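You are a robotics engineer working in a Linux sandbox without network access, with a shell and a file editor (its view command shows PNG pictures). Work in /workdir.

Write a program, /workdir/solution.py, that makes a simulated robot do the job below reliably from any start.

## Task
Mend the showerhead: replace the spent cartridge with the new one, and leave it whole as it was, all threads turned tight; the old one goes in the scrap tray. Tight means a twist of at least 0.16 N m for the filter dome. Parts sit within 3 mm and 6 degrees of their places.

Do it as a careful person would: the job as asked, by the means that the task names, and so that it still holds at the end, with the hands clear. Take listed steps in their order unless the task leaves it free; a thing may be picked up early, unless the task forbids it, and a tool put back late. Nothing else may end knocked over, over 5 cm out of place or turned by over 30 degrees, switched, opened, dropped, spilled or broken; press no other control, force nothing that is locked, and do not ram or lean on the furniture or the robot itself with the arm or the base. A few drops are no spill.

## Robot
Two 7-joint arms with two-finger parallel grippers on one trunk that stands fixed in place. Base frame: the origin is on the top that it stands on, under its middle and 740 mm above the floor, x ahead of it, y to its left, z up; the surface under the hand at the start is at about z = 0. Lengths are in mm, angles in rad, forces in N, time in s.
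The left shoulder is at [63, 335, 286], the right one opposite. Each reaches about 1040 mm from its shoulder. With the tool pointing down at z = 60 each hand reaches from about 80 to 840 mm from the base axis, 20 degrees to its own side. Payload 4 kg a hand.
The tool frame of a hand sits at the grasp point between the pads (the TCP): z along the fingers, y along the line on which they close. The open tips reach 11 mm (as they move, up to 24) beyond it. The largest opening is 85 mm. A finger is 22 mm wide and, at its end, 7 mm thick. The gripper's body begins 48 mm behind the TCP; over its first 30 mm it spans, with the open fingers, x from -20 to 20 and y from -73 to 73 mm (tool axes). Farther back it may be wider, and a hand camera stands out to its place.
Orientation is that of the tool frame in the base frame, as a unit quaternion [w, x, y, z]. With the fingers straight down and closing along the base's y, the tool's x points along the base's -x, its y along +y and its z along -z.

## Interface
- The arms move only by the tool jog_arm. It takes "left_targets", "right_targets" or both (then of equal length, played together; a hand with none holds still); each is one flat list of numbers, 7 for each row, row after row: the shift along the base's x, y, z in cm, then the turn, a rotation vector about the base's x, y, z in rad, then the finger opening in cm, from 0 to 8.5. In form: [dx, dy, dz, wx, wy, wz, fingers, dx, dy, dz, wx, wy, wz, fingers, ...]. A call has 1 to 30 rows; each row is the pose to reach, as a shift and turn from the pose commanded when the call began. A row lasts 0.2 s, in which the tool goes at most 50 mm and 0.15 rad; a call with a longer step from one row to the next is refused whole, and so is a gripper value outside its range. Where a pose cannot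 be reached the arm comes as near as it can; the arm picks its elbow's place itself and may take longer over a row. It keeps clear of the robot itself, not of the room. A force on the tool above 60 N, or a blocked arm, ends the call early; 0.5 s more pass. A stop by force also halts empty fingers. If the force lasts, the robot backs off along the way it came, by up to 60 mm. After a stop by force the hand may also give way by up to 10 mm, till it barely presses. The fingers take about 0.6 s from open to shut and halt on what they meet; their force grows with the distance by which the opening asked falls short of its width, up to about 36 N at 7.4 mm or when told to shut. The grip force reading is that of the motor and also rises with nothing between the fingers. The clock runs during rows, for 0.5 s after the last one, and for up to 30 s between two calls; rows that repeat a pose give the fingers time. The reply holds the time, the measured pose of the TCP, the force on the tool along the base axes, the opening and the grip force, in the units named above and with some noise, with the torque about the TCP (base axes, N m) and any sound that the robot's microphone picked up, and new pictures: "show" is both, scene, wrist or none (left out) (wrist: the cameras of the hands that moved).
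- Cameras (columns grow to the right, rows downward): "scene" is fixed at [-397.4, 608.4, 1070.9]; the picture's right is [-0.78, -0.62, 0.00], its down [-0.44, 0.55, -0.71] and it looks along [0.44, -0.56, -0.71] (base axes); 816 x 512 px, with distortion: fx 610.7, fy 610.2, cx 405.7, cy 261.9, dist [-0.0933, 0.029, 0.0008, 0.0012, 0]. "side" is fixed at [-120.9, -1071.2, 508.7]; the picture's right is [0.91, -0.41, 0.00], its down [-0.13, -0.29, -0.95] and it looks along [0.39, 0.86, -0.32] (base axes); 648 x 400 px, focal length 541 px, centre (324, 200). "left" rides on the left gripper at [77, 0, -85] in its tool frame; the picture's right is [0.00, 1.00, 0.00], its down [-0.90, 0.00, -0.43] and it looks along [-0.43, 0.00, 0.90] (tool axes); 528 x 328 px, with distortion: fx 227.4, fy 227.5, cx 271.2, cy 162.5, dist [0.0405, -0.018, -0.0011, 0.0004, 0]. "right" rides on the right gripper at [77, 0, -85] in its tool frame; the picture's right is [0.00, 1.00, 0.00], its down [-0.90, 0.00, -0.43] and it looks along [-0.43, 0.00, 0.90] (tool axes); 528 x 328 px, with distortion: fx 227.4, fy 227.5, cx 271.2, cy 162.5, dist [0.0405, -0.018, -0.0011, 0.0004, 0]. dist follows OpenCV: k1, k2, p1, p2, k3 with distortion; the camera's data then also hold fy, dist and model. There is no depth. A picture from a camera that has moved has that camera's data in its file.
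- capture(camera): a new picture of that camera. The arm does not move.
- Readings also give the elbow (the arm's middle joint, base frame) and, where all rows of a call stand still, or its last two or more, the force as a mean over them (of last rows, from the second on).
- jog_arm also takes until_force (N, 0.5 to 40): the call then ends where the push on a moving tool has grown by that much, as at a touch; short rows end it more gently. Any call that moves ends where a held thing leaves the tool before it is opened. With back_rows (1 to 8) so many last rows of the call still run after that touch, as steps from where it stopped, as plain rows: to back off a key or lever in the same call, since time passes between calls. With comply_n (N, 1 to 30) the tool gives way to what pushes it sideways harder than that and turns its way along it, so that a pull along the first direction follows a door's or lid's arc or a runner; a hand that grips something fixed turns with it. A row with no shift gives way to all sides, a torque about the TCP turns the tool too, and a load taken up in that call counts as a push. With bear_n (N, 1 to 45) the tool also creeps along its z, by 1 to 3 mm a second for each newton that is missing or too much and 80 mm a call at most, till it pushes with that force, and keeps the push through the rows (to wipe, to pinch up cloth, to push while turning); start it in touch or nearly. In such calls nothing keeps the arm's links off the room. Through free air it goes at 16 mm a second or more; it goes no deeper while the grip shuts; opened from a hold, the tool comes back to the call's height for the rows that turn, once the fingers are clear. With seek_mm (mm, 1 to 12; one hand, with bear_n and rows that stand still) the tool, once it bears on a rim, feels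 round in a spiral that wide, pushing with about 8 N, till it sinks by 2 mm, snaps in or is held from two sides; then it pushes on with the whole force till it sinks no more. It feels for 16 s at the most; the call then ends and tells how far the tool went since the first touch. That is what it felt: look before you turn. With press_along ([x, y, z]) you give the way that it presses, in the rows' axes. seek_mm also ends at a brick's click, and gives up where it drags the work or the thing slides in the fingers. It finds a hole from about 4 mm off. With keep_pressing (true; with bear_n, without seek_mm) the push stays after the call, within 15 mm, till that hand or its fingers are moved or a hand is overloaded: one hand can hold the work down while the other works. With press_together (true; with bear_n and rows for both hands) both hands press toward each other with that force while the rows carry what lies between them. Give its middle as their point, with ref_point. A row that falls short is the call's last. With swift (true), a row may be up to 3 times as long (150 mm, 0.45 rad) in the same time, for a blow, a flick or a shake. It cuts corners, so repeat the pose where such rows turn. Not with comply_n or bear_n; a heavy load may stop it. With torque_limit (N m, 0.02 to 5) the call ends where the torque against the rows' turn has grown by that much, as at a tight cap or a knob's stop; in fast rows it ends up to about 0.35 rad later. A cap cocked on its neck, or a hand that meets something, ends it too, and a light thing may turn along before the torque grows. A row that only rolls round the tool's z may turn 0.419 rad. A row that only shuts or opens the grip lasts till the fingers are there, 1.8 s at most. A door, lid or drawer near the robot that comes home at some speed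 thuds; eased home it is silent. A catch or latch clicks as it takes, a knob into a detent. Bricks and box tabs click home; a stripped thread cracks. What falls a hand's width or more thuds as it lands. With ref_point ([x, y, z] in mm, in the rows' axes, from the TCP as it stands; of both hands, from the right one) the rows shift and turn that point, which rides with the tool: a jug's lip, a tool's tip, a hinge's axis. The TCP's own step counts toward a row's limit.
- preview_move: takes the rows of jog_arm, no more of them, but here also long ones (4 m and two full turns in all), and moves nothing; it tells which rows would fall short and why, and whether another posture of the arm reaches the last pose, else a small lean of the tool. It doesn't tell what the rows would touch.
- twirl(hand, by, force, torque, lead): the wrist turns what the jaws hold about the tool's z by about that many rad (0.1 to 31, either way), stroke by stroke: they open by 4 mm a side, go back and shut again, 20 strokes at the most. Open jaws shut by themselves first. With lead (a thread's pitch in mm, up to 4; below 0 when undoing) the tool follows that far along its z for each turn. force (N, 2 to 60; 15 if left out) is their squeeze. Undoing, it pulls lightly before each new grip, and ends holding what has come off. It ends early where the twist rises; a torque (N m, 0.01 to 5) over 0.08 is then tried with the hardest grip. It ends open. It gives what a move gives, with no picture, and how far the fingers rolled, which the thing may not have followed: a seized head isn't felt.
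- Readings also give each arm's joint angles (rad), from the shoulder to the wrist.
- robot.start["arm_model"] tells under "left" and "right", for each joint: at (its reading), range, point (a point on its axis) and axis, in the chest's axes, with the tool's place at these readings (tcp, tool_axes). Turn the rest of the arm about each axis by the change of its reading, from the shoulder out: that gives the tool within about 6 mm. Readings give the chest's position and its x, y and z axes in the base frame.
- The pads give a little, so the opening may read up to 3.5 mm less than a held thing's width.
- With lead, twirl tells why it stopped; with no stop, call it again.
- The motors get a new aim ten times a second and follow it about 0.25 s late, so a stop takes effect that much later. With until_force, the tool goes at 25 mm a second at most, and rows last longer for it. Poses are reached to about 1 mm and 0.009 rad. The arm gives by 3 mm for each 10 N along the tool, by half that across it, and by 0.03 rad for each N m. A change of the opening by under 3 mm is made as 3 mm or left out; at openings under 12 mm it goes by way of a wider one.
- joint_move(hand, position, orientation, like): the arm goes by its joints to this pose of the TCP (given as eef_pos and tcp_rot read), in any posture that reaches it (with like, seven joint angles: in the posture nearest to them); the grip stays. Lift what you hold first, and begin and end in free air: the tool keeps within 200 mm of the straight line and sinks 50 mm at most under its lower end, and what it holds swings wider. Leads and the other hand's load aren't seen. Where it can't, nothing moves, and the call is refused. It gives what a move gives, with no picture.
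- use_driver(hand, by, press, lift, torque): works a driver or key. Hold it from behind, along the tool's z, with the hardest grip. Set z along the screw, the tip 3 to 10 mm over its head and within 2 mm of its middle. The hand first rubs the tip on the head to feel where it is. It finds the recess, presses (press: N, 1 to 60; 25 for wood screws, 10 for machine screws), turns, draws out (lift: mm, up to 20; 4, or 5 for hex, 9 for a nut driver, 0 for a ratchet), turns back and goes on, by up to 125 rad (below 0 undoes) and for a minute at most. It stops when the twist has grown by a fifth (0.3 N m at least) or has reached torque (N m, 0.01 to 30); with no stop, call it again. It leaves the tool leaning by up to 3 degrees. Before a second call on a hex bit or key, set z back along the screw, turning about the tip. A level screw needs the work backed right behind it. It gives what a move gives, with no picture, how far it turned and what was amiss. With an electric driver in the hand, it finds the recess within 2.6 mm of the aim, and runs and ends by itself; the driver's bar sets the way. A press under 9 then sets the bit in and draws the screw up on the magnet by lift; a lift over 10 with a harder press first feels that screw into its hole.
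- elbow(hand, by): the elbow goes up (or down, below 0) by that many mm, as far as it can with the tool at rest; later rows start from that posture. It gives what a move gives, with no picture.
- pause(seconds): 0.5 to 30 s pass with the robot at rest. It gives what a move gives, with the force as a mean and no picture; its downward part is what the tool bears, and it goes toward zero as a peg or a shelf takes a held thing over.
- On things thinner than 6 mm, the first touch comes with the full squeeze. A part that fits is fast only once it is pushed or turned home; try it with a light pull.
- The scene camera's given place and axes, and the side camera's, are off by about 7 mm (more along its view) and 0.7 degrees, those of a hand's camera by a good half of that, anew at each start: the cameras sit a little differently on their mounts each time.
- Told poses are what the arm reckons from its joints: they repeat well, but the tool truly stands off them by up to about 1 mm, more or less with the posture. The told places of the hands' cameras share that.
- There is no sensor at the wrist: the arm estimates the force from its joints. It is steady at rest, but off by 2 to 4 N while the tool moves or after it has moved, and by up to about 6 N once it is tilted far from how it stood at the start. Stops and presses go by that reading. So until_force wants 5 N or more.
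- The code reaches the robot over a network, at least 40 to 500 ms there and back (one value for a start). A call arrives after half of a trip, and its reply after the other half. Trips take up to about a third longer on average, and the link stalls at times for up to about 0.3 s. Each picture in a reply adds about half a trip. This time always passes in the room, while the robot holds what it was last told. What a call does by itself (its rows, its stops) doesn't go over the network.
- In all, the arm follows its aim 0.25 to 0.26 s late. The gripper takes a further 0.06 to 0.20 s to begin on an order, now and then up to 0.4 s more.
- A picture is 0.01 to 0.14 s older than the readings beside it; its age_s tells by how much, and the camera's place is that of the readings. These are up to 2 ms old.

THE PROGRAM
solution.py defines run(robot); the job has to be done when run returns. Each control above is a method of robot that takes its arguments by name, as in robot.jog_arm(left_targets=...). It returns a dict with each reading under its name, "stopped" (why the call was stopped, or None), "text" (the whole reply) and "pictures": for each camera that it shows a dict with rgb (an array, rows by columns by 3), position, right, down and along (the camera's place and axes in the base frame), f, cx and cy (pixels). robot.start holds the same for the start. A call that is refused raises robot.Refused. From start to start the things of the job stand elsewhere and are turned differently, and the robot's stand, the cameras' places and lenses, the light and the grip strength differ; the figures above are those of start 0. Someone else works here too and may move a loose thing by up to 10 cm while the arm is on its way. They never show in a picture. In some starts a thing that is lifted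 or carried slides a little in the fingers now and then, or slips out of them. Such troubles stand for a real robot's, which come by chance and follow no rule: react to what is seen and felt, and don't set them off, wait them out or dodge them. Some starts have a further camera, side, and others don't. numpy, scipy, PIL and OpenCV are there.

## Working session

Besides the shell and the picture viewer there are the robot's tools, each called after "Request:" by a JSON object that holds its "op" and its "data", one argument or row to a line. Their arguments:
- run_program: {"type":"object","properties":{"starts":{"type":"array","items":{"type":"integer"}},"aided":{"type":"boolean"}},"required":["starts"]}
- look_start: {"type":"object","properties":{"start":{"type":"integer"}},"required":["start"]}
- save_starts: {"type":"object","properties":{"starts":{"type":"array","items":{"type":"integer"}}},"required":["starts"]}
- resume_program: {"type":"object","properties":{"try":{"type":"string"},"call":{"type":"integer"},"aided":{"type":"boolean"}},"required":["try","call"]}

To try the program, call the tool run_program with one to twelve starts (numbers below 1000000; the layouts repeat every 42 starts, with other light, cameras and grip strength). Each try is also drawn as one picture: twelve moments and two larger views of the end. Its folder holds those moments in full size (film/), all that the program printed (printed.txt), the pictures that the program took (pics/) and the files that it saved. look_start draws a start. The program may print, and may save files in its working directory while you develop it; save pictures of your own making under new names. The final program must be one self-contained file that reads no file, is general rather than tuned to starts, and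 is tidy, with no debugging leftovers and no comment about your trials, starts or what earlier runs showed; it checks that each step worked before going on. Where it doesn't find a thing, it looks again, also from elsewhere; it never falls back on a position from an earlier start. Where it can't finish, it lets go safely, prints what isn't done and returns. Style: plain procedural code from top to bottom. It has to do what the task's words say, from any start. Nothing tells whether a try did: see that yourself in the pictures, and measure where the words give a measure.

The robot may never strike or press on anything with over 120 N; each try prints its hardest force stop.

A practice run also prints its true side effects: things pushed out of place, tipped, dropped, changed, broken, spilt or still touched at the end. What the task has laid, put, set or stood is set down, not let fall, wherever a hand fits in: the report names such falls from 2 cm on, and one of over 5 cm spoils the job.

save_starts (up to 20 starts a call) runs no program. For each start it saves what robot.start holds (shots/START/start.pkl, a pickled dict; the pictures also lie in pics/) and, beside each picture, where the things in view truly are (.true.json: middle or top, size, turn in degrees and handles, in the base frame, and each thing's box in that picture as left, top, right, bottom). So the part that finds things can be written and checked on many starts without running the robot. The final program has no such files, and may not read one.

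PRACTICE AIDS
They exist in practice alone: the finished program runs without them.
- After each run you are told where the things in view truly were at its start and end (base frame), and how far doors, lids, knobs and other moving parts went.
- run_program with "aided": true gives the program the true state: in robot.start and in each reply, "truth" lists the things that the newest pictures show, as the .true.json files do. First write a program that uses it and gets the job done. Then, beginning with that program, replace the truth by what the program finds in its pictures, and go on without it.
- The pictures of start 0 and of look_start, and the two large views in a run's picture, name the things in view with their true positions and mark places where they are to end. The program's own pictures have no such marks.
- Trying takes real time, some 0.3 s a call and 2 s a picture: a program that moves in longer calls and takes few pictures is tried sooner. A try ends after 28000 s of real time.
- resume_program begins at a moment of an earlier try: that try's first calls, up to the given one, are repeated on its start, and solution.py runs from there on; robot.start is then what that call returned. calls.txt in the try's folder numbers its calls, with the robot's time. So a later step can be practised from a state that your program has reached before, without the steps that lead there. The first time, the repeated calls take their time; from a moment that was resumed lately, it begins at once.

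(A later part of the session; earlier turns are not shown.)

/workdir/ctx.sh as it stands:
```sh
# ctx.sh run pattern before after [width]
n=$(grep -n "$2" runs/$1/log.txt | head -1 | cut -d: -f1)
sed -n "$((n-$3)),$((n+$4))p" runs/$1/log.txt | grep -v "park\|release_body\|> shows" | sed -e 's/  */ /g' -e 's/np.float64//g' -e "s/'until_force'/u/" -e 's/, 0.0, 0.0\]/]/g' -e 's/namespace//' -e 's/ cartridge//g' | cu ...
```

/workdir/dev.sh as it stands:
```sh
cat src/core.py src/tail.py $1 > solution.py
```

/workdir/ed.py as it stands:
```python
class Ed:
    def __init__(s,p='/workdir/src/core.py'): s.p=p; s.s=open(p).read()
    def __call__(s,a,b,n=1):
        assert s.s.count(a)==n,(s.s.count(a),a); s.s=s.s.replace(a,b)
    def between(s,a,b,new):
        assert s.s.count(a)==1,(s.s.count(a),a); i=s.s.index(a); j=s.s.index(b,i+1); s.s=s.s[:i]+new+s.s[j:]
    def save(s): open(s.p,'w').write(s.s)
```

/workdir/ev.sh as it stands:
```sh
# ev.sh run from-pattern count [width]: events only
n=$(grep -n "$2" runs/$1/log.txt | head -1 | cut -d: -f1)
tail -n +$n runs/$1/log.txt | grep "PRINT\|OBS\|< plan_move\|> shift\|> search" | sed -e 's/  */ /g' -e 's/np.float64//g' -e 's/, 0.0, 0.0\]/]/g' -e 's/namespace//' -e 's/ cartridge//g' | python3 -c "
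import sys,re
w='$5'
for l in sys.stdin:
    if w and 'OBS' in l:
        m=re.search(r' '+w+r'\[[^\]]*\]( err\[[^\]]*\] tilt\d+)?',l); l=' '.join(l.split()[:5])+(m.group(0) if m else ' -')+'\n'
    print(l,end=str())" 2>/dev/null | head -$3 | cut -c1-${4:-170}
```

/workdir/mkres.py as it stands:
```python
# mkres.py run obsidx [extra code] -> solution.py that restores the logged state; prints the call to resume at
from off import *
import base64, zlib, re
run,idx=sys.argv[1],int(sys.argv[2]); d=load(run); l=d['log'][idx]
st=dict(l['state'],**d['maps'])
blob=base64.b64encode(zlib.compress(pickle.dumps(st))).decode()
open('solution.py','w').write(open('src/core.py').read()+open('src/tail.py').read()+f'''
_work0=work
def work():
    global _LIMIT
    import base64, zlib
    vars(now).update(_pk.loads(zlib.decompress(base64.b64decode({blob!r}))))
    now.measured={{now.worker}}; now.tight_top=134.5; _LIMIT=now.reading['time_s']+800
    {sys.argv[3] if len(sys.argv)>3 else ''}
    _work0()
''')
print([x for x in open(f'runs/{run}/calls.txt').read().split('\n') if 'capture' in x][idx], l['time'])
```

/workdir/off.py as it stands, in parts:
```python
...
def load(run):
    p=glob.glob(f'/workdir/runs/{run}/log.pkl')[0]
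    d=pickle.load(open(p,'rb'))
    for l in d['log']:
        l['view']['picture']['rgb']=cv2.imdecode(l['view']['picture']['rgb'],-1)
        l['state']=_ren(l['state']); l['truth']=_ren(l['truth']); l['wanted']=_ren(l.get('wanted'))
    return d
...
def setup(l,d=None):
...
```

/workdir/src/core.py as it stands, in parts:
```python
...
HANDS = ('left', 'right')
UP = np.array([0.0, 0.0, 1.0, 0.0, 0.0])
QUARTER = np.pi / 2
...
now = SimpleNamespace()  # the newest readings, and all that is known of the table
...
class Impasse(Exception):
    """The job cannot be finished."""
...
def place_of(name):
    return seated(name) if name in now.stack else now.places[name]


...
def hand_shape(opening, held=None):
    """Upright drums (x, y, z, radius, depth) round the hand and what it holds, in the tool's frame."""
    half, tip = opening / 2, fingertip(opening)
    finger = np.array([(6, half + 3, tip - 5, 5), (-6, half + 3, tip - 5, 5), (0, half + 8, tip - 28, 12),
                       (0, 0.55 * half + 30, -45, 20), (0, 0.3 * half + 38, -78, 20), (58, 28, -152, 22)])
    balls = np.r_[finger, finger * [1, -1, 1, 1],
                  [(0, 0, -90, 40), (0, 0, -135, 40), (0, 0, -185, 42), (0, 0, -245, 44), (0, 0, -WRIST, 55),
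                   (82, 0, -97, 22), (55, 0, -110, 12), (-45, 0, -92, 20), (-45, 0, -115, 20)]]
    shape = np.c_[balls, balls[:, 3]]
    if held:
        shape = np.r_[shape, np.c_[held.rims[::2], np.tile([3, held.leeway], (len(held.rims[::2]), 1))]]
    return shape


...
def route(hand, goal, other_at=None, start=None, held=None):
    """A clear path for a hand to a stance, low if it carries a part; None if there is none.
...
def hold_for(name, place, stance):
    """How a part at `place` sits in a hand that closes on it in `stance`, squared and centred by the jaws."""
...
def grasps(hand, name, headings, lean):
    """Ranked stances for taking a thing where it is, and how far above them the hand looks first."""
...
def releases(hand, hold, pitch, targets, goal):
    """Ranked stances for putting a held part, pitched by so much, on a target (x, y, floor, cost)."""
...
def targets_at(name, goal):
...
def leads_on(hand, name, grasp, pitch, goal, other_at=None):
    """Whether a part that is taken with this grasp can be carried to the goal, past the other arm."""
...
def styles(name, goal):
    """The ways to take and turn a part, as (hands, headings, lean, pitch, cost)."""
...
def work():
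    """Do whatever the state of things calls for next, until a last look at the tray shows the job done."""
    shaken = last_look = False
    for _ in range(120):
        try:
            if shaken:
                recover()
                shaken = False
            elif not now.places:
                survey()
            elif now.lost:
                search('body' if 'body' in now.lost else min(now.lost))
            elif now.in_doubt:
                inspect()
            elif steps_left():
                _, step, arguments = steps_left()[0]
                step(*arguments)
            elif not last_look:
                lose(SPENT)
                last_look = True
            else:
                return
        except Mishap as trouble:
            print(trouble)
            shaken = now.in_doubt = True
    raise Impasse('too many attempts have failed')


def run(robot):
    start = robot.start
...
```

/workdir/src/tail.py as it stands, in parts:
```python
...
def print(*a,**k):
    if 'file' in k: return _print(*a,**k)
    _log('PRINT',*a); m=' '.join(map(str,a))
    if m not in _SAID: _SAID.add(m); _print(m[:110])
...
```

```bash
cd /workdir && grep "PRINT\|< plan_move\|> shift\|> search\|< set_down\|< insert" runs/043_start307/log.txt | sed -e 's/  */ /g' -e 's/np.float64//g' -e 's/namespace//' | cut -c1-170; sh ev.sh 043_start307 "dome is no longer" 30 150 dome
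```

```text
[ 374.6] < plan_move (hand='right', grasp=array([ 14.33, 106.41, 58. , 1.31, 0. ]), rise=45, pitch=0, goal='body') 0.4s
[ 376.1] > search new cartridge
[ 378.9] < plan_move None 0.0s
[ 378.9] < plan_move None 0.0s
[ 378.9] PRINT no hand can take the new cartridge where it is
[ 382.8] > search new cartridge
[ 388.0] < plan_move None 0.0s
[ 388.0] < plan_move (hand='right', grasp=array([70.26, 50.57, 57.37, 1.05, 0.3 ]), rise=45, pitch=0, goal='table') 0.8s
[ 402.1] PRINT the new cartridge slipped out of the fingers
[ 405.7] > search new cartridge
[ 417.0] < plan_move None 0.0s
[ 418.8] < plan_move (hand='right', grasp=array([49.82, 63.6 , 55.94, 1.31, 0.55]), rise=45, pitch=0, goal='table') 0.7s
[ 441.6] < set_down None 0.8s
[ 441.6] < plan_move (hand='right', grasp=array([ 40.21, 149.79, 58. , 1.05, 0. ]), rise=45, pitch=0, goal='body') 0.3s
[ 476.1] < insert None 1.0s
[ 487.5] < plan_move (hand='right', grasp=array([205.82, 97.15, 25. , 0.79, 0. ]), rise=45, pitch=0, goal='body') 0.0s
[ 508.7] < insert None 0.5s
[ 508.7] < plan_move None 0.0s
[ 508.7] < plan_move None 0.1s
[ 508.7] > shift_body
[ 523.7] < plan_move None 0.0s
[ 523.7] < plan_move (hand='right', grasp=array([141.15, 244.69, 37.23, -0.7 , 0.45]), rise=(51.770417200885056), pitch=-1.5707963267948966, goal='table') 1.0s
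[ 533.4] PRINT the dome is no longer between the fingers
[ 543.4] < plan_move None 0.0s
[ 543.4] < plan_move (hand='right', grasp=array([145.73, 251.52, 36.46, -0.7 , 0.6 ]), rise=(52.54030994717579), pitch=-1.5707963267948966, goal='table') 0.8s
[ 549.1] > search dome
[ 554.8] < plan_move None 0.0s
[ 570.3] < plan_move None 10.1s
[ 570.3] PRINT no hand can take the dome where it is
[ 576.7] > search dome
[ 583.5] < plan_move None 0.0s
[ 594.0] < plan_move None 5.8s
[ 594.0] PRINT no hand can take the dome where it is
[ 598.6] > search dome
[ 605.4] < plan_move None 0.0s
[ 617.5] < plan_move None 10.3s
[ 617.5] > shift_body
[ 641.5] < plan_move None 0.0s
[ 651.0] < plan_move None 6.0s
[ 651.0] > shift_body
[ 669.6] < plan_move None 0.0s
[ 669.6] < plan_move None 1.4s
[ 669.6] > shift_body
[ 692.2] < plan_move None 0.0s
[ 692.2] < plan_move None 0.1s
[ 692.2] PRINT no hand can take the dome where it is
[ 697.2] > search dome
[ 703.7] < plan_move None 0.0s
[ 720.3] < plan_move None 7.3s
[ 720.3] PRINT no hand can take the dome where it is
[ 726.5] > search dome
[ 732.8] < plan_move None 0.0s
[ 732.8] < plan_move None 3.0s
[ 732.8] PRINT no hand can take the dome where it is
[ 739.7] > search dome
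[ 744.4] < plan_move None 0.0s
[ 744.4] < plan_move None 3.0s
[ 744.4] PRINT no hand can take the dome where it is
[ 751.4] > search dome
[ 756.7] < plan_move None 0.0s
[ 756.7] < plan_move None 2.8s
[ 756.7] PRINT no hand can take the dome where it is
[ 764.4] > search dome
[ 771.1] < plan_move None 0.0s
[ 781.1] < plan_move None 5.9s
[ 781.1] PRINT no hand can take the dome where it is
[ 785.9] > search dome
[ 794.4] < plan_move None 0.0s
[ 794.4] < plan_move None 0.1s
[ 794.4] PRINT no hand can take the dome where it is
[ 798.3] > search dome
[ 805.4] < plan_move None 0.0s
[ 819.6] < plan_move None 5.0s
[ 819.6] PRINT no hand can take the dome where it is
[ 826.0] > search dome
[ 836.4] < plan_move None 0.0s
[ 844.5] < plan_move None 1.6s
[ 844.5] PRINT no hand can take the dome where it is
[ 849.2] > search dome
[ 858.5] < plan_move None 0.0s
[ 858.5] < plan_move None 0.1s
[ 858.5] PRINT no hand can take the dome where it is
[ 862.3] > search dome
[ 869.2] < plan_move None 0.0s
[ 882.5] < plan_move None 7.0s
[ 882.5] PRINT no hand can take the dome where it is
[ 887.4] > search dome
[ 896.5] < plan_move None 0.0s
[ 911.9] < plan_move None 6.4s
[ 911.9] PRINT no hand can take the dome where it is
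[ 916.6] > search dome
[ 925.3] < plan_move None 0.0s
[ 949.4] < plan_move None 7.0s
[ 949.4] PRINT no hand can take the dome where it is
[ 955.3] > search dome
[ 964.0] < plan_move None 0.0s
[ 964.0] < plan_move None 0.1s
[ 964.0] PRINT no hand can take the dome where it is
[ 968.9] > search dome
[ 973.9] < plan_move None 0.0s
[ 983.9] < plan_move None 5.9s
[ 983.9] PRINT no hand can take the dome where it is
[ 988.6] > search dome
[1005.1] < plan_move None 0.0s
[1021.1] < plan_move None 11.3s
[1021.1] PRINT no hand can take the dome where it is
[1027.7] > search dome
[1042.1] < plan_move None 0.0s
[1054.3] < plan_move None 6.8s
[1054.3] PRINT no hand can take the dome where it is
[1059.2] > search dome
[1066.0] < plan_move None 0.0s
[1072.9] < plan_move (hand='right', grasp=array([139.75, 243.76, 43.72, 0.02, 0.3 ]), rise=(59.02619713827089), pitch=0, goal='table') 1.6s
[1078.2] < plan_move None 0.0s
[1081.2] < plan_move (hand='right', grasp=array([139.1 , 248.67, 42.67, 0.27, 0.55]), rise=(60.080019800698416), pitch=0, goal='table') 1.1s
[1083.7] < plan_move None 0.0s
[1083.7] < plan_move (hand='right', grasp=array([129.79, 249.73, 42.67, 0.27, 0.55]), rise=(60.080019800698416), pitch=0, goal='table') 0.9s
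[1092.3] PRINT the dome is no longer between the fingers
[1102.3] < plan_move None 0.0s
[1102.3] < plan_move None 0.1s
[1102.3] PRINT no hand can take the dome where it is
[1106.2] > search dome
[1113.3] < plan_move None 0.0s
[1113.3] < plan_move None 0.1s
[1113.3] PRINT no hand can take the dome where it is
[1117.2] > search dome
[1128.3] < plan_move None 0.0s
[1142.2] < plan_move None 8.7s
[1142.2] PRINT no hand can take the dome where it is
[1148.6] > search dome
[1155.1] < plan_move None 0.0s
[1167.6] < plan_move None 6.7s
[1167.6] PRINT no hand can take the dome where it is
[1172.6] > search dome
[ 533.4] PRINT the dome is no longer between the fingers
[ 543.4] OBS#28 r body dome[153.2, 245.3, 28.0, -0.7, 1.6] err[27.2, -18.7] tilt90
[ 543.4] < plan_move None 0.0s
[ 543.4] < plan_move (hand='right', grasp=array([145.73, 251.52, 36.46, -0.7 , 0.6 ]), rise=(52.54030994717579), pitch=-1.5707963267948966, goal='tabl
[ 549.1] OBS#29 r dome -
[ 549.1] > search dome
[ 554.8] OBS#30 r dome dome[122.9, 268.7, 28.0, 2.3, 2.0] err[-3.1, 4.7] tilt90
[ 554.8] < plan_move None 0.0s
[ 570.3] < plan_move None 10.1s
[ 570.3] PRINT no hand can take the dome where it is
[ 576.7] > search dome
[ 580.6] OBS#31 r dome dome[123.9, 265.3, 28.0, 2.3, 2.0] err[-2.1, 1.3] tilt90
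[ 583.5] OBS#32 r body dome[121.3, 260.7, 28.0, 2.4, 2.0] err[-4.7, -3.3] tilt90
[ 583.5] < plan_move None 0.0s
[ 594.0] < plan_move None 5.8s
[ 594.0] PRINT no hand can take the dome where it is
[ 598.6] > search dome
[ 602.3] OBS#33 r dome dome[123.5, 267.1, 28.0, 2.3, 2.0] err[-2.5, 3.1] tilt90
[ 605.4] OBS#34 r body dome[124.9, 269.2, 28.0, 2.2, 2.0] err[-1.1, 5.2] tilt90
[ 605.4] < plan_move None 0.0s
[ 617.5] < plan_move None 10.3s
[ 617.5] > shift_body
[ 627.6] OBS#35 r body dome[119.4, 262.7, 28.0, 2.7, 2.0] err[-6.6, -1.3] tilt90
[ 633.4] OBS#36 r None -
[ 641.5] < plan_move None 0.0s
[ 651.0] < plan_move None 6.0s
[ 651.0] > shift_body
[ 658.0] OBS#37 r body dome[122.4, 262.7, 28.0, 2.5, 2.0] err[-3.6, -1.3] tilt90
[ 662.9] OBS#38 r None -
[ 669.6] < plan_move None 0.0s
```

View /workdir/runs/043_start307/film.png

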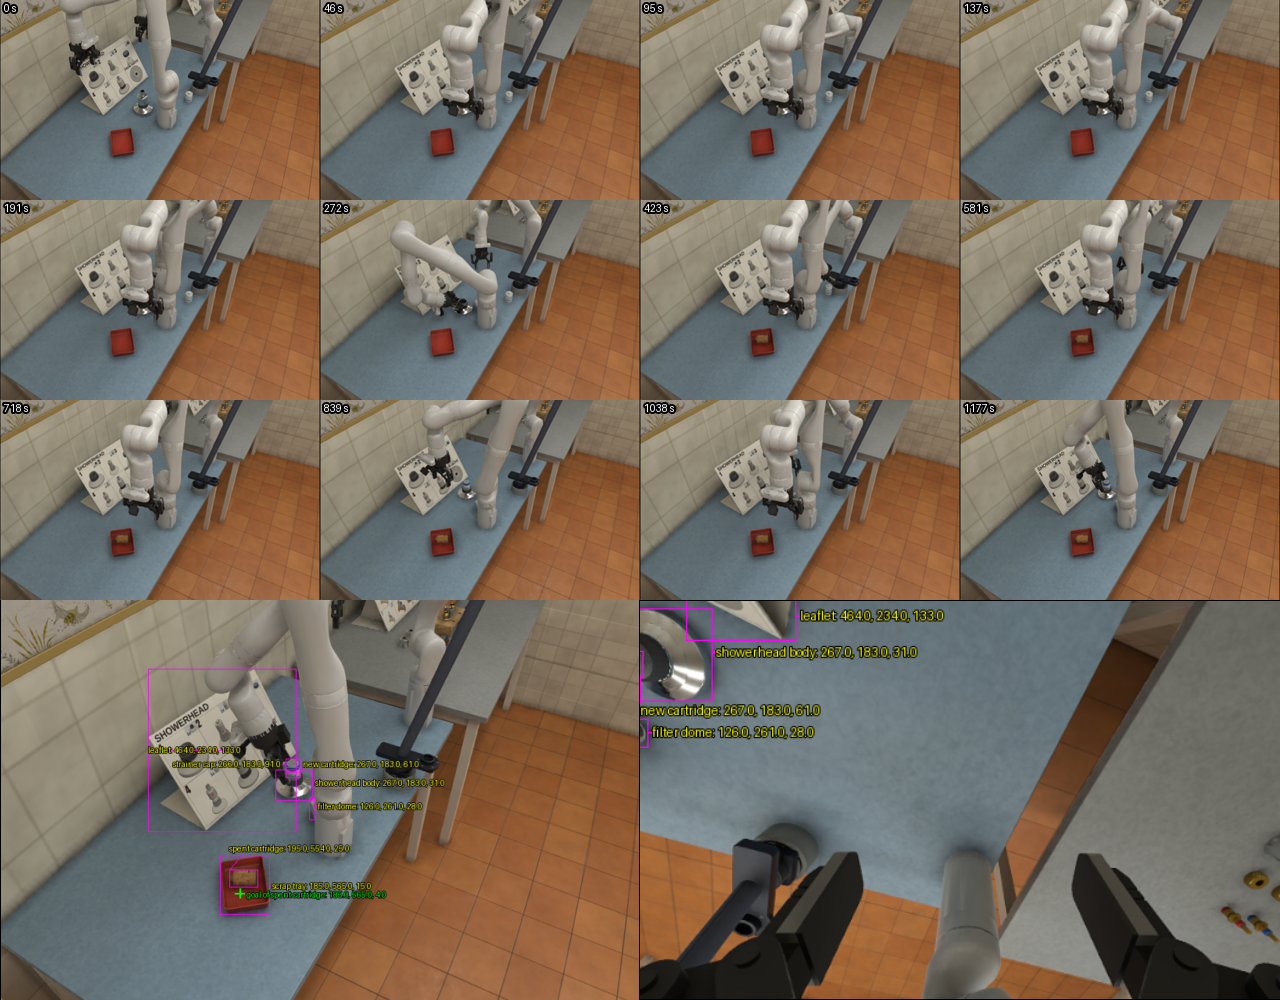

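```bash
cd /workdir && sh ctx.sh 043_start307 "OBS#30 " 1 16 330; cat off.py
```

```text
[ 554.8] jog_ r 18 [131.3 166.1 193.5 1.31 -0.41] w 85.1 F [-0.7, 0.2, -1.0] Mz -0.13 e -16 
[ 554.8] OBS#30 r dome body[264.0, 320.8, 31.0] err[2.0, 1.8] tilt0 dome[122.9, 268.7, 28.0, 2.3, 2.0] err[-3.1, 4.7] tilt90 lost stack ['new', 'cap'] 0.9s
[ 554.8] < search None 0.9s
[ 554.8] > plan_move dome body
[ 554.8] < plan_move None 0.0s
[ 554.8] > plan_move dome table
[ 561.6] jog_ r 7 [252.6 -74.7 293.5 0.73 -0.16] w 85.1 F [-0.3, 0.7, -0.4] Mz 0.02 e -7 
[ 563.2] jog_ r 5 [ 332.7 -230.5 360.1 0.35 0. ] w 85.1 F [-1.9, 1.5, -0.3] Mz 0.0 e -15 
[ 565.5] jog_ l 1 [ 9.1 615. 360.3 1.74 0. ] w 85.1 F [0.5, 1.7, -0.5] Mz 0.12 e 22 
# offline helpers: load core as module, load logs
import sys, pickle, cv2, numpy as np, glob
from types import SimpleNamespace as NS
sys.path.insert(0,'/workdir/src')
import core as C
from core import now
np.set_printoptions(suppress=True, precision=2, linewidth=200)
def load(run):
    p=glob.glob(f'/workdir/runs/{run}/log.pkl')[0]
    d=pickle.load(open(p,'rb'))
    for l in d['log']:
        l['view']['picture']['rgb']=cv2.imdecode(l['view']['picture']['rgb'],-1)
        l['state']=_ren(l['state']); l['truth']=_ren(l['truth']); l['wanted']=_ren(l.get('wanted'))
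    return d
def _ren(x):
    if isinstance(x,str): return dict(new=C.NEW,spent=C.SPENT).get(x,x)
    if isinstance(x,dict): return {_ren(k):_ren(v) for k,v in x.items()}
    if isinstance(x,(list,set,tuple)): return type(x)(_ren(v) for v in x)
    if isinstance(x,NS): return NS(**_ren(vars(x)))
    return x
def setup(l,d=None):
    vars(now).update(holder=None,askew=set(),secured=set(),cramped=[],proud={},stuck=set(),tried=[],refuted=[],hunches=[],parked=set(),measured=set(),still_to_undo=0,tight_top=None,**{k:np.zeros(C.GROUND.shape[:2],bool) for k in('table','open','visited')})
    vars(now).update(pickle.loads(pickle.dumps(l['state'])))
    if d and d['maps']['table'] is not None:
        vars(now).update(d['maps'])
        if 'top' not in d['maps']:
            from scipy import ndimage
            table = ndimage.binary_opening(now.table, C.disc(1)); now.top = ndimage.distance_transform_edt(ndimage.distance_transform_edt(~table) * 5 < 80) * 5 > 75
    return NS(**l['view'])
def classes(v):
    im=np.zeros(v.clear.shape+(3,),np.float32)
    for k,c in dict(chrome=(120,120,120),white=(135,135,0),blue=(0,60,255),red=(255,0,0),brown=(150,90,0)).items(): im+=v.colour[k][...,None]*np.array(c)
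    im[v.table]+=(0,50,0); im[~v.clear]=(60,0,60)
    return np.clip(im,0,255).astype(np.uint8)
def draw(v,names=None,im=None,k=1):
    im=(v.picture['rgb'] if im is None else im).copy()
    if k!=1: im=cv2.resize(im,None,fx=k,fy=k,interpolation=cv2.INTER_CUBIC)
    for n in names or C.accounted_for():
        for piece,_ in C.THINGS[n].pieces:
            px=(C.project(v.camera,C.points_of(n,C.place_of(n),piece))+.5)*k-.5
            cv2.polylines(im,[cv2.convexHull(np.round(np.clip(px,-3000,3000)*16).astype(np.int32))],True,(0,255,0),1,cv2.LINE_AA,4)
    return im
def save(name,ims,cols=2):
    h,w=ims[0].shape[:2]; ims=ims+[np.zeros_like(ims[0])]*(-len(ims)%cols)
    cv2.imwrite(f'/workdir/v/{name}.png',np.vstack([np.hstack(ims[i:i+cols]) for i in range(0,len(ims),cols)])[...,::-1])
def mapim():
    im=np.zeros(now.table.shape+(3,),np.uint8)
    im[now.to_wall>0]=(60,60,60); im[now.to_unknown>0]=(60,60,160); im[now.table&(now.to_unknown>0)]=(160,200,160)
    for n,p in now.places.items():
        c=np.round((p[:2]-C.GROUND[0,0,:2])/C.CELL).astype(int); cv2.circle(im,(int(c[1]),int(c[0])),int(C.THINGS[n].radius/5),(255,0,0),1)
    return cv2.resize(im[::-1,::-1],None,fx=2,fy=2,interpolation=cv2.INTER_NEAREST)
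```

```bash
cd /workdir && n=$(grep -n "OBS#30 " runs/043_start307/log.txt | head -1 | cut -d: -f1); sed -n "$n,$((n+120))p" runs/043_start307/log.txt | grep "preview" | head -5 | cut -c1-400; cat > t47.py <<'E'
from off import *
d=load('043_start307'); l=d['log'][32]; setup(l,d)
now.places['dome']=np.array([125,265,28,2.35,C.NOSE_DOWN]); now.lost=set()
print(now.shoulder, now.places)
ST={'left':np.array([9,615,360,1.74,0]),'right':np.array([332.7,-230.5,360,.35,0])}
C.stance_of=lambda h:ST[h].copy(); C.width=lambda h:85
now.parked={'left','right'}
targets=C.targets_at('dome','table')
for hands,headings,lean,pitch,cost in C.styles('dome','table'):
    for hand in hands:
        takes,rise=C.grasps(hand,'dome',headings,lean)
        if takes:
            g=takes[0][1]
            puts=C.releases(hand,C.hold_for('dome',C.place_of('dome'),g),pitch,targets,'table')
            print(hand,round(lean,2),round(pitch,2),g,len(puts),C.route(hand,g+rise*C.UP) is not None,C.leads_on(hand,'dome',g,pitch,'table'))
E
python3 t47.py
```

```text
{'left': array([ 59.9, 329.9, 285.7]), 'right': array([  59.9, -330.1,  285.7])} {'tray': array([188.  , 561.75,  15.  ,  -0.9 ,   0.  ]), 'body': array([263.95, 320.84,  31.  ,   0.  ,   0.  ]), 'new cartridge': array([222.18, 303.85,  33.  ,   0.  ,   0.  ]), 'dome': array([125.  , 265.  ,  28.  ,   2.35,   1.96]), 'cap': array([222.03, 303.46,   7.  ,   0.  ,   0.  ]), 'spent cartridge': array([194.57, 551.12,  24.5 ,   0.52,   1.57])}
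right 0.3 0 [137.19 252.66  43.72  -0.79   0.3 ] 629 True False
right -0.55 0 [138.83 251.    42.67   2.35  -0.55] 217 True False
left 0.55 0 [138.83 251.    42.67  -0.79   0.55] 442 True False
right 0.55 0 [138.83 251.    42.67  -0.79   0.55] 441 True False
```

```bash
cd /workdir && python3 - <<'E'
from ed import *
rep=Ed()
rep("""            if held:
                path[:, 2] = min(start[2], goal[2])
""","""            floor[np.logical_and.accumulate(np.isinf(floor)) & (way < 25)] = start[2]  # a tight spot may be left
            if held:
                path[:, 2] = min(start[2], goal[2])
""")
rep.save()
E
python3 t47.py; python3 mkres.py 043_start307 28
```

```text
{'left': array([ 59.9, 329.9, 285.7]), 'right': array([  59.9, -330.1,  285.7])} {'tray': array([188.  , 561.75,  15.  ,  -0.9 ,   0.  ]), 'body': array([263.95, 320.84,  31.  ,   0.  ,   0.  ]), 'new cartridge': array([222.18, 303.85,  33.  ,   0.  ,   0.  ]), 'dome': array([125.  , 265.  ,  28.  ,   2.35,   1.96]), 'cap': array([222.03, 303.46,   7.  ,   0.  ,   0.  ]), 'spent cartridge': array([194.57, 551.12,  24.5 ,   0.52,   1.57])}
right 0.3 0 [137.19 252.66  43.72  -0.79   0.3 ] 629 True True
right -0.55 0 [138.83 251.    42.67   2.35  -0.55] 217 True True
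left 0.55 0 [138.83 251.    42.67  -0.79   0.55] 442 True True
right 0.55 0 [138.83 251.    42.67  -0.79   0.55] 441 True True
176 288.4 s capture 543.4
```

```bash
cd /workdir && grep capture runs/043_start307/calls.txt | awk '$2>530 && $2<560'
```

```text
365 533.5 s capture
372 543.5 s capture
376 549.2 s capture
379 554.9 s capture
```

Request:
{"op": "resume_program", "data": {
  "try": "043_start307",
  "call": 372,
  "aided": true
}}

```text
start 307: the program ran to its end; ended at 870 s after 256 calls; force stops 0; side effects: none; picture: runs/044_start307/film.png
truly, at the start (base frame, mm): showerhead body middle [221.0, 301.0, 31.0], turned -128.0 degrees; new cartridge middle [21.0, 115.0, 33.0], turned -136.0 degrees; filter dome middle [221.0, 301.0, 94.0], turned -128.0 degrees; shower scrap top [185.0, 565.0, 4.0], turned -51.0 degrees; leaflet middle [464.0, 234.0, 133.0], turned -97.0 degrees; scrap tray middle [185.0, 565.0, 15.0], turned -51.0 degrees
truly, at the end (base frame, mm): showerhead body middle [222.0, 320.0, 31.0], turned -136.0 degrees; new cartridge middle [220.0, 213.0, 20.0], turned -179.0 degrees; strainer cap middle [81.0, 170.0, 7.0], turned -133.0 degrees; filter dome middle [89.0, 256.0, 28.0], turned 67.0 degrees; spent cartridge middle [195.0, 554.0, 25.0], turned -60.0 degrees; shower scrap top [185.0, 565.0, 4.0], turned -51.0 degrees; scrap tray middle [185.0, 565.0, 15.0], turned -51.0 degrees
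the dome is no longer between the fingers
the cap finds no seat
Stopped: the new cartridge is nowhere to be seen. Not done: put the new cartridge on the showerhead; press the
```

```bash
cd /workdir && grep "PRINT\|OBS\|< plan_move\|> shift\|> search\|< set_down\|< insert\|askew\|> lose\|< shows" runs/044_start307/log.txt | sed -e 's/  */ /g' -e 's/np.float64//g' -e 's/namespace//' -e 's/ cartridge//g' -e 's/, 0.0, 0.0\]/]/g' | cut -c1-230 | head -70
```

```text
[ 545.0] < plan_move None 0.0s
[ 550.1] < plan_move (hand='right', grasp=array([135.49, 257.26, 36.46, -0.7 , 0.6 ]), rise=(52.54030994717579), pitch=-1.5707963267948966, goal='table') 0.9s
[ 554.0] > lose dome
[ 554.0] OBS#0 r dome lost {'dome'} stack ['new', 'cap'] 1.2s
[ 554.0] > lose dome
[ 554.0] > search dome
[ 560.0] OBS#1 r dome body[223.4, 321.7, 31.0] err[1.4, 1.7] tilt0 dome[215.5, 201.9, 28.0, -1.4, 2.0] err[126.5, -54.1] tilt90 lost stack ['new', 'cap'] 1.0s
[ 560.0] < plan_move None 0.0s
[ 566.0] < plan_move (hand='left', grasp=array([214.26, 208.78, 41.07, -1.39, 0.8 ]), rise=(61.67715238099991), pitch=-1.5707963267948966, goal='table') 1.5s
[ 573.6] OBS#2 l dome dome[225.6, 186.4, 28.0, -1.4, 2.0] err[136.6, -69.6] tilt90 lost stack ['new', 'cap'] 1.4s
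[ 573.6] < plan_move None 0.0s
[ 579.3] < plan_move (hand='left', grasp=array([224.32, 193.23, 41.07, -1.39, 0.8 ]), rise=(61.67715238099991), pitch=-1.5707963267948966, goal='table') 1.3s
[ 580.5] OBS#3 l dome dome[227.2, 169.1, 28.0, -1.4, 2.0] err[138.2, -86.9] tilt90 lost stack ['new', 'cap'] 0.2s
[ 580.5] < plan_move None 0.0s
[ 580.5] < plan_move (hand='left', grasp=array([226. , 175.93, 41.07, -1.39, 0.8 ]), rise=(61.67715238099991), pitch=-1.5707963267948966, goal='table') 1.4s
[ 583.3] OBS#4 l dome dome[228.8, 151.6, 28.0, -1.4, 2.0] err[139.8, -104.4] tilt90 lost stack ['new', 'cap'] 0.2s
[ 583.3] < plan_move None 0.0s
[ 583.3] < plan_move (hand='left', grasp=array([227.72, 158.48, 41.07, -1.42, 0.8 ]), rise=(61.67715238099991), pitch=-1.5707963267948966, goal='table') 1.5s
[ 586.2] OBS#5 l dome dome[228.1, 141.0, 28.0, -1.4, 2.0] err[139.1, -115.0] tilt90 lost stack ['new', 'cap'] 1.4s
[ 586.2] < plan_move None 0.0s
[ 586.2] < plan_move (hand='left', grasp=array([227.02, 147.92, 41.07, -1.42, 0.8 ]), rise=(61.67715238099991), pitch=-1.5707963267948966, goal='table') 1.4s
[ 590.2] > lose dome
[ 590.2] OBS#6 l dome lost {'dome'} stack ['new', 'cap'] 0.8s
[ 590.2] > lose dome
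[ 590.2] > search dome
[ 593.3] OBS#7 l dome body[220.4, 320.2, 31.0] err[-1.6, 0.2] tilt0 dome[217.8, 189.5, 28.0, -1.5, 2.0] err[128.8, -66.5] tilt90 lost stack ['new', 'cap'] 1.1s
[ 593.3] < plan_move None 0.0s
[ 593.3] < plan_move (hand='left', grasp=array([217.53, 196.46, 41.07, -1.54, 0.8 ]), rise=(61.67715238099991), pitch=-1.5707963267948966, goal='table') 1.3s
[ 598.1] OBS#8 l dome dome[217.6, 171.7, 28.0, -1.5, 2.0] err[128.6, -84.3] tilt90 lost stack ['new', 'cap'] 0.6s
[ 598.1] < plan_move None 0.0s
[ 598.1] < plan_move (hand='left', grasp=array([217.37, 178.63, 41.07, -1.54, 0.8 ]), rise=(61.67715238099991), pitch=-1.5707963267948966, goal='table') 1.4s
[ 601.5] OBS#9 l dome dome[217.9, 154.9, 28.0, -1.6, 2.0] err[128.9, -101.1] tilt90 lost stack ['new', 'cap'] 0.2s
[ 601.5] < plan_move None 0.0s
[ 601.5] < plan_move (hand='left', grasp=array([218.07, 161.86, 41.07, -1.6 , 0.8 ]), rise=(61.67715238099991), pitch=-1.5707963267948966, goal='table') 1.4s
[ 604.4] OBS#10 l dome dome[214.7, 142.8, 28.0, -1.6, 2.0] err[125.7, -113.2] tilt90 lost stack ['new', 'cap'] 1.2s
[ 604.4] < plan_move None 0.0s
[ 604.4] < plan_move (hand='left', grasp=array([214.89, 149.8 , 41.07, -1.6 , 0.8 ]), rise=(61.67715238099991), pitch=-1.5707963267948966, goal='table') 1.5s
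[ 608.3] > lose dome
[ 608.3] OBS#11 l dome lost {'dome'} stack ['new', 'cap'] 1.1s
[ 608.3] > lose dome
[ 608.3] > search dome
[ 611.7] OBS#12 l dome body[221.1, 323.2, 31.0] err[-0.9, 3.2] tilt0 dome[216.5, 192.0, 28.0, -1.6, 2.0] err[127.5, -64.0] tilt90 lost stack ['new', 'cap'] 1.0s
[ 611.7] < plan_move None 0.0s
[ 611.7] < plan_move (hand='left', grasp=array([216.47, 198.94, 41.07, -1.57, 0.8 ]), rise=(61.67715238099991), pitch=-1.5707963267948966, goal='table') 1.4s
[ 616.5] OBS#13 l dome dome[215.2, 175.2, 28.0, -1.6, 2.0] err[126.2, -80.8] tilt90 lost stack ['new', 'cap'] 1.1s
[ 616.5] < plan_move None 0.0s
[ 616.5] < plan_move (hand='left', grasp=array([215.24, 182.16, 41.07, -1.57, 0.8 ]), rise=(61.67715238099991), pitch=-1.5707963267948966, goal='table') 1.4s
[ 620.4] OBS#14 l dome dome[215.2, 157.2, 28.0, -1.6, 2.0] err[126.2, -98.8] tilt90 lost stack ['new', 'cap'] 1.2s
[ 620.4] < plan_move None 0.0s
[ 620.4] < plan_move (hand='left', grasp=array([215.24, 164.16, 41.07, -1.57, 0.8 ]), rise=(61.67715238099991), pitch=-1.5707963267948966, goal='table') 1.4s
[ 624.4] OBS#15 l dome dome[222.5, 147.0, 28.0, -1.5, 2.0] err[133.5, -109.0] tilt90 lost stack ['new', 'cap'] 1.2s
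[ 624.4] < plan_move None 0.0s
[ 624.4] < plan_move (hand='left', grasp=array([221.83, 153.89, 41.07, -1.48, 0.8 ]), rise=(61.67715238099991), pitch=-1.5707963267948966, goal='table') 1.5s
[ 628.6] > lose dome
[ 628.6] OBS#16 l dome lost {'dome'} stack ['new', 'cap'] 1.0s
[ 628.6] > lose dome
[ 628.6] > search dome
[ 632.4] OBS#17 l dome body[222.8, 323.0, 31.0] err[0.8, 3.0] tilt0 dome[221.5, 192.7, 28.0, -1.6, 1.6] err[132.5, -63.3] tilt90 lost stack ['new', 'cap'] 1.1s
[ 632.4] < plan_move None 0.0s
[ 632.4] < plan_move (hand='left', grasp=array([221.51, 200.89, 35.14, -1.57, 0.8 ]), rise=(53.85875622919155), pitch=-1.5707963267948966, goal='table') 1.4s
[ 637.8] OBS#18 l dome dome[221.0, 202.2, 28.0, -1.7, 1.6] err[132.0, -53.8] tilt90 lost stack ['new', 'cap'] 0.2s
[ 637.8] < plan_move None 0.0s
[ 637.8] < plan_move (hand='left', grasp=array([221.78, 210.35, 35.14, -1.66, 0.8 ]), rise=(53.85875622919155), pitch=-1.5707963267948966, goal='table') 1.2s
[ 640.6] OBS#19 l dome dome[219.8, 206.5, 28.0, -1.6, 1.6] err[130.8, -49.5] tilt90 lost stack ['new', 'cap'] 0.7s
[ 645.1] OBS#20 l None lost stack ['new', 'cap'] 0.1s
[ 645.1] PRINT the dome is no longer between the fingers
[ 653.6] OBS#21 l body body[223.3, 317.2, 31.0] err[1.3, -2.8] tilt0 dome[221.9, 197.6, 28.0, -1.6, 1.6] err[132.9, -58.4] tilt90 tray[184.3, 567.7, 15.0, -0.9, 0.0] err[-0.7, 2.7] tilt0 lost stack ['new', 'cap'] 0.3s
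[ 653.6] < shows_seated False 0.0s
[ 653.6] > lose cap
[ 653.6] > search cap
```

View /workdir/runs/044_start307/film.png

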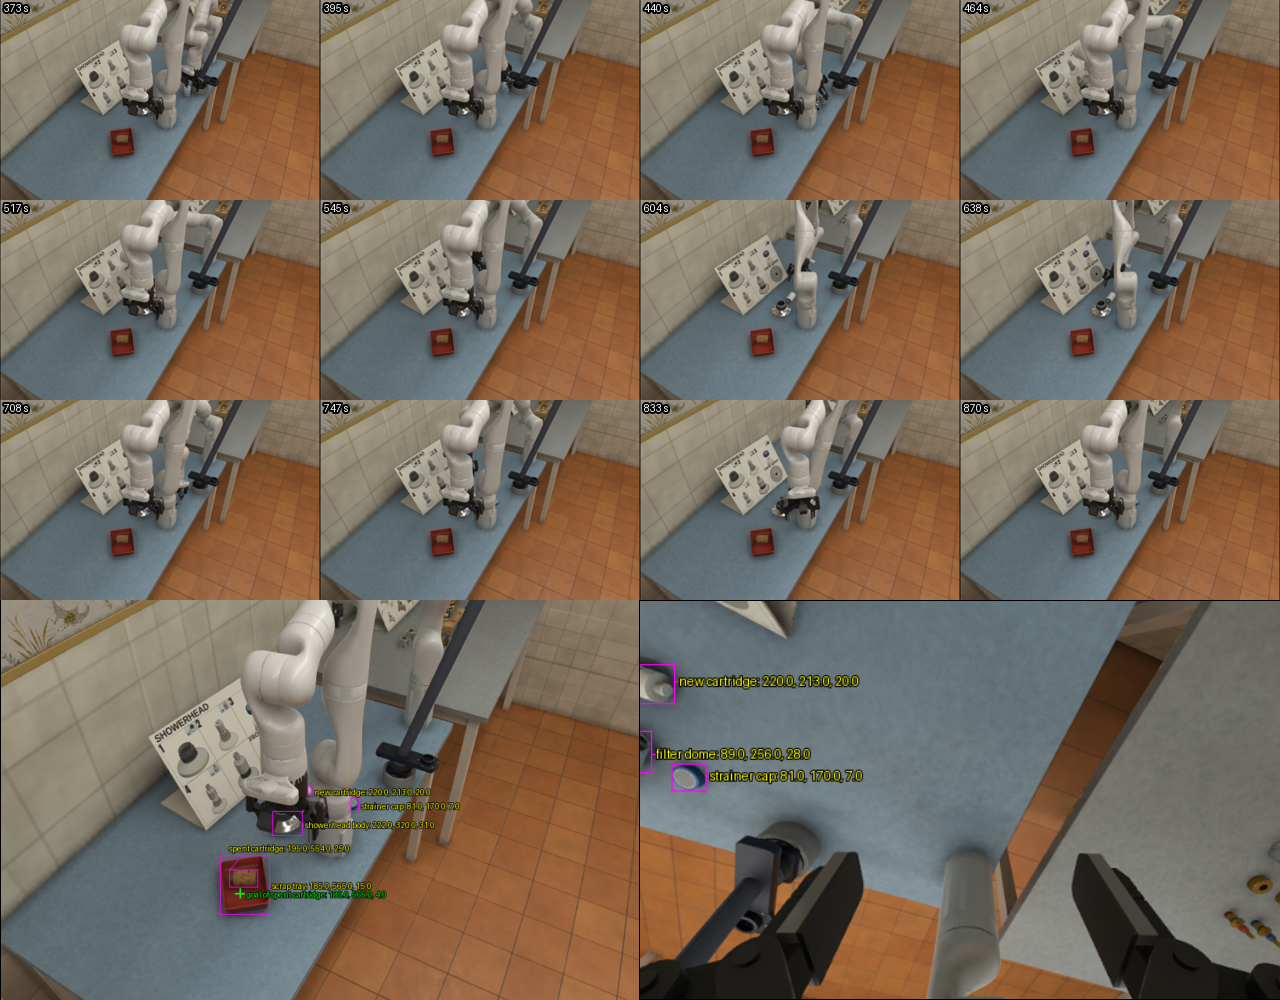

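```bash
cd /workdir && python3 mkres.py 042_start307 39
```

```text
236 372.9 s capture 372.8
```

Request:
{"op": "resume_program", "data": {
  "try": "042_start307",
  "call": 236,
  "aided": true
}}

```text
start 307: the program ran to its end; ended at 803 s after 306 calls; force stops 0; side effects: none; picture: runs/045_start307/film.png
truly, at the start (base frame, mm): showerhead body middle [221.0, 301.0, 31.0], turned -128.0 degrees; new cartridge middle [21.0, 115.0, 33.0], turned -136.0 degrees; filter dome middle [221.0, 301.0, 94.0], turned -128.0 degrees; shower scrap top [185.0, 565.0, 4.0], turned -51.0 degrees; leaflet middle [464.0, 234.0, 133.0], turned -97.0 degrees; scrap tray middle [185.0, 565.0, 15.0], turned -51.0 degrees
truly, at the end (base frame, mm): showerhead body middle [228.0, 304.0, 31.0], turned -141.0 degrees; new cartridge middle [228.0, 304.0, 61.0], turned 180.0 degrees; strainer cap middle [228.0, 304.0, 91.0], turned -120.0 degrees; filter dome middle [228.0, 304.0, 94.0], turned 100.0 degrees; spent cartridge middle [195.0, 554.0, 25.0], turned -60.0 degrees; shower scrap top [185.0, 565.0, 4.0], turned -51.0 degrees; scrap tray middle [185.0, 565.0, 15.0], turned -51.0 degrees
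the dome slipped out of the fingers
The showerhead is mended.
```

```bash
cd /workdir && python3 mkres.py 042_start306 29
```

```text
206 321.5 s capture 321.4
```

Request:
{"op": "resume_program", "data": {
  "try": "042_start306",
  "call": 206,
  "aided": true
}}

```text
start 306: the program crashed; ended at 1126 s after 540 calls; force stops 0; side effects: none; picture: runs/046_start306/film.png
truly, at the start (base frame, mm): showerhead body middle [8.0, -178.0, 31.0], turned -109.0 degrees; new cartridge middle [225.0, -433.0, 33.0], turned 129.0 degrees; filter dome middle [8.0, -178.0, 94.0], turned -109.0 degrees; shower scrap top [179.0, -153.0, 4.0], turned -111.0 degrees; leaflet middle [388.0, -90.0, 133.0], turned -88.0 degrees; scrap tray middle [179.0, -153.0, 15.0], turned -111.0 degrees
truly, at the end (base frame, mm): showerhead body middle [-43.0, -223.0, 31.0], turned -106.0 degrees; new cartridge middle [-43.0, -223.0, 61.0], turned 44.0 degrees; strainer cap middle [154.0, -190.0, 11.0], turned -110.0 degrees; filter dome middle [180.0, 50.0, 42.0], turned 171.0 degrees; spent cartridge middle [185.0, -132.0, 37.0], turned -20.0 degrees; shower scrap top [179.0, -153.0, 4.0], turned -111.0 degrees; scrap tray middle [179.0, -153.0, 15.0], turned -111.0 degrees; leaflet middle [388.0, -90.0, 133.0], turned -88.0 degrees
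no hand can take the cap where it is
there is no room to park the left arm
Traceback (most recent call last):
  File "solution.py", line 1922, in run
    try: _run0(robot)
         ~~~~~^^^^^^^
  File "solution.py", line 1844, in run
    work()
    ~~~~^^
  File "solution.py", line 1935, in work
    _work0()
    ~~~~~~^^
  File "solution.py", line 1814, in work
    search('body' if 'body' in now.lost else min(now.lost))
    ~~~~~~^^^^^^^^^^^^^^^^^^^^^^^^^^^^^^^^^^^^^^^^^^^^^^^^^
  File "solution.py", line 1904, in g
    r=f(*a,**k); _log('<',name,show(r),f'{_time.process_time()-t:.1f}s'); return r
  File "solution.py", line 1237, in search
    if spotted(name, [last, last], 210) or spotted(name, last + circle(180, 0, 4), 260):
                                           ~~~~~~~^^^^^^^^^^^^^^^^^^^^^^^^^^^^^^^^^^^^^
  File "solution.py", line 1221, in spotted
    view = look_at(spot, distance, name, turn_round=index > 0)
  File "solution.py", line 1189, in look_at
    travel(hand, stance)
    ~~~~~~^^^^^^^^^^^^^^
  File "solution.py", line 882, in travel
    glide(hand, path)
    ~~~~~^^^^^^^^^^^^
  File "solution.py", line 309, in glide
    stopped = act('jog_arm', **rows_to(hand, part), **({'until_force': touch} if touch else {}))
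  File "solution.py", line 1876, in act
    if now.reading['time_s']>_LIMIT: raise RuntimeError('dev time limit')
                                     ^^^^^^^^^^^^^^^^^^^^^^^^^^^^^^^^^^^^
RuntimeError: dev time limit
```

```bash
cd /workdir && sh ev.sh 046_start306 "OBS#0" 60 150 cap
```

```text
[ 324.1] OBS#0 l cap -
[ 328.7] OBS#1 l cap -
[ 332.1] OBS#2 l cap -
[ 337.3] OBS#3 l cap -
[ 343.1] OBS#4 l cap -
[ 348.6] OBS#5 l cap -
[ 369.3] OBS#6 r cap -
[ 379.5] OBS#7 r cap cap[154.2, -193.7, 11.0] err[0.2, -3.7] tilt0
[ 412.4] < plan_move (hand='right', grasp=array([ 49.9 , -162.82, 89.51, 0.52, 0.55]), rise=45, pitch=0, goal='tray') 0.3s
[ 418.9] OBS#8 r body -
[ 433.9] > search spent
[ 436.3] OBS#9 l spent -
[ 459.8] < plan_move (hand='right', grasp=array([ 57.06, -162.43, 89.51, 0. , 0.55]), rise=45, pitch=0, goal='tray') 0.3s
[ 466.2] OBS#10 r body -
[ 469.6] OBS#11 r None -
[ 480.8] OBS#12 r tray -
[ 490.4] OBS#13 r spent -
[ 504.6] < plan_move None 0.0s
[ 507.1] < plan_move (hand='left', grasp=array([ 223.98, -429.88, 57.37, -1.31, -0.3 ]), rise=45, pitch=0, goal='table') 0.7s
[ 513.0] OBS#14 l new -
[ 516.6] OBS#15 l None -
[ 521.5] OBS#16 l table -
[ 529.3] OBS#17 l new -
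[ 531.9] < plan_move (hand='left', grasp=array([ 200.19, -330.72, 58. , -1.05, 0. ]), rise=45, pitch=0, goal='body') 0.4s
[ 534.8] OBS#18 l new -
[ 538.7] OBS#19 l None -
[ 545.4] OBS#20 l body cap[153.7, -190.9, 11.0] err[-0.3, -0.9] tilt0
[ 561.4] OBS#22 l body cap[153.9, -191.0, 11.0] err[-0.1, -1.0] tilt0
[ 563.8] OBS#23 l body cap[153.6, -190.9, 11.0] err[-0.4, -0.9] tilt0
[ 572.8] < plan_move None 0.0s
[ 572.8] < plan_move None 0.0s
[ 572.8] > shift_body
[ 574.6] OBS#24 l body cap[153.9, -191.0, 11.0] err[-0.1, -1.0] tilt0
[ 579.1] OBS#25 l None cap[154.7, -189.9, 11.0] err[0.7, 0.1] tilt0
[ 587.1] < plan_move None 0.0s
[ 587.1] < plan_move None 0.0s
[ 587.1] > shift_body
[ 588.0] OBS#26 l body cap[153.8, -191.1, 11.0] err[-0.2, -1.1] tilt0
[ 592.6] OBS#27 l None cap[154.8, -190.8, 11.0] err[0.8, -0.8] tilt0
[ 601.2] < plan_move None 0.0s
[ 601.2] < plan_move None 0.0s
[ 601.2] > shift_body
[ 602.6] OBS#28 l body cap[154.1, -190.7, 11.0] err[0.1, -0.7] tilt0
[ 607.1] OBS#29 l None cap[154.4, -190.7, 11.0] err[0.4, -0.7] tilt0
[ 617.7] < plan_move None 0.0s
[ 617.7] < plan_move None 0.0s
[ 617.7] PRINT no hand can take the cap where it is
[ 622.5] > search cap
[ 625.2] OBS#30 l cap -
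[ 628.9] OBS#31 l cap -
[ 630.9] OBS#32 l cap -
[ 634.9] OBS#33 l cap -
[ 638.9] OBS#34 l cap -
[ 642.6] OBS#35 l cap -
[ 656.8] OBS#36 r cap -
[ 672.4] OBS#37 r cap -
[ 677.2] OBS#38 r cap -
[ 682.8] OBS#39 r cap -
[ 706.8] OBS#40 l cap -
[ 711.3] OBS#41 l cap -
```

View /workdir/runs/046_start306/film.png

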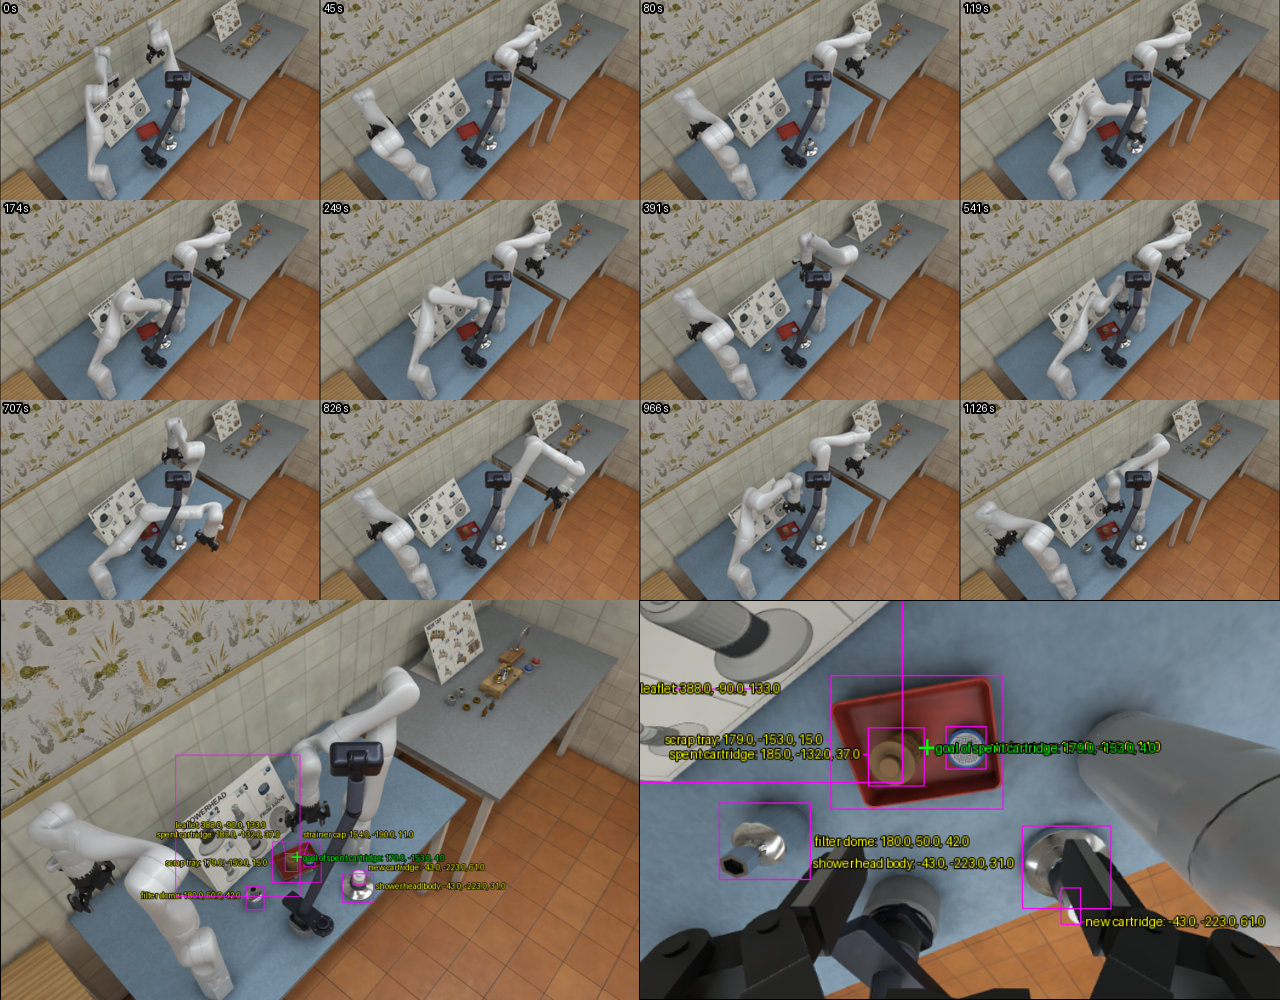

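```bash
cd /workdir && python3 - <<'E'
from ed import *
rep=Ed()
rep("""    shaken = last_look = False
    for _ in range(120):
""","""    shaken, last_look, troubles = False, False, []
    for _ in range(120):
""")
rep("""            shaken = now.in_doubt = True
""","""            shaken = now.in_doubt = True
            troubles.append(str(trouble))
            if troubles.count(str(trouble)) == 10:
                raise Impasse(trouble) from trouble
""")
rep.save()
E
ls runs/040_start257 runs/033_start210; ls runs | wc -l
```

```text
runs/033_start210:
calls.txt
film
film.png
pics
printed.txt
solution.py

runs/040_start257:
calls.txt
film
film.png
log.pkl
log.txt
pics
printed.txt
solution.py
233
```

```bash
cd /workdir && sh dev.sh && python3 -c "import ast;ast.parse(open('solution.py').read())" && awk 'length>120' src/core.py; python3 -m pyflakes src/core.py 2>&1 | head
```

```text
python3.13: No module named pyflakes
```

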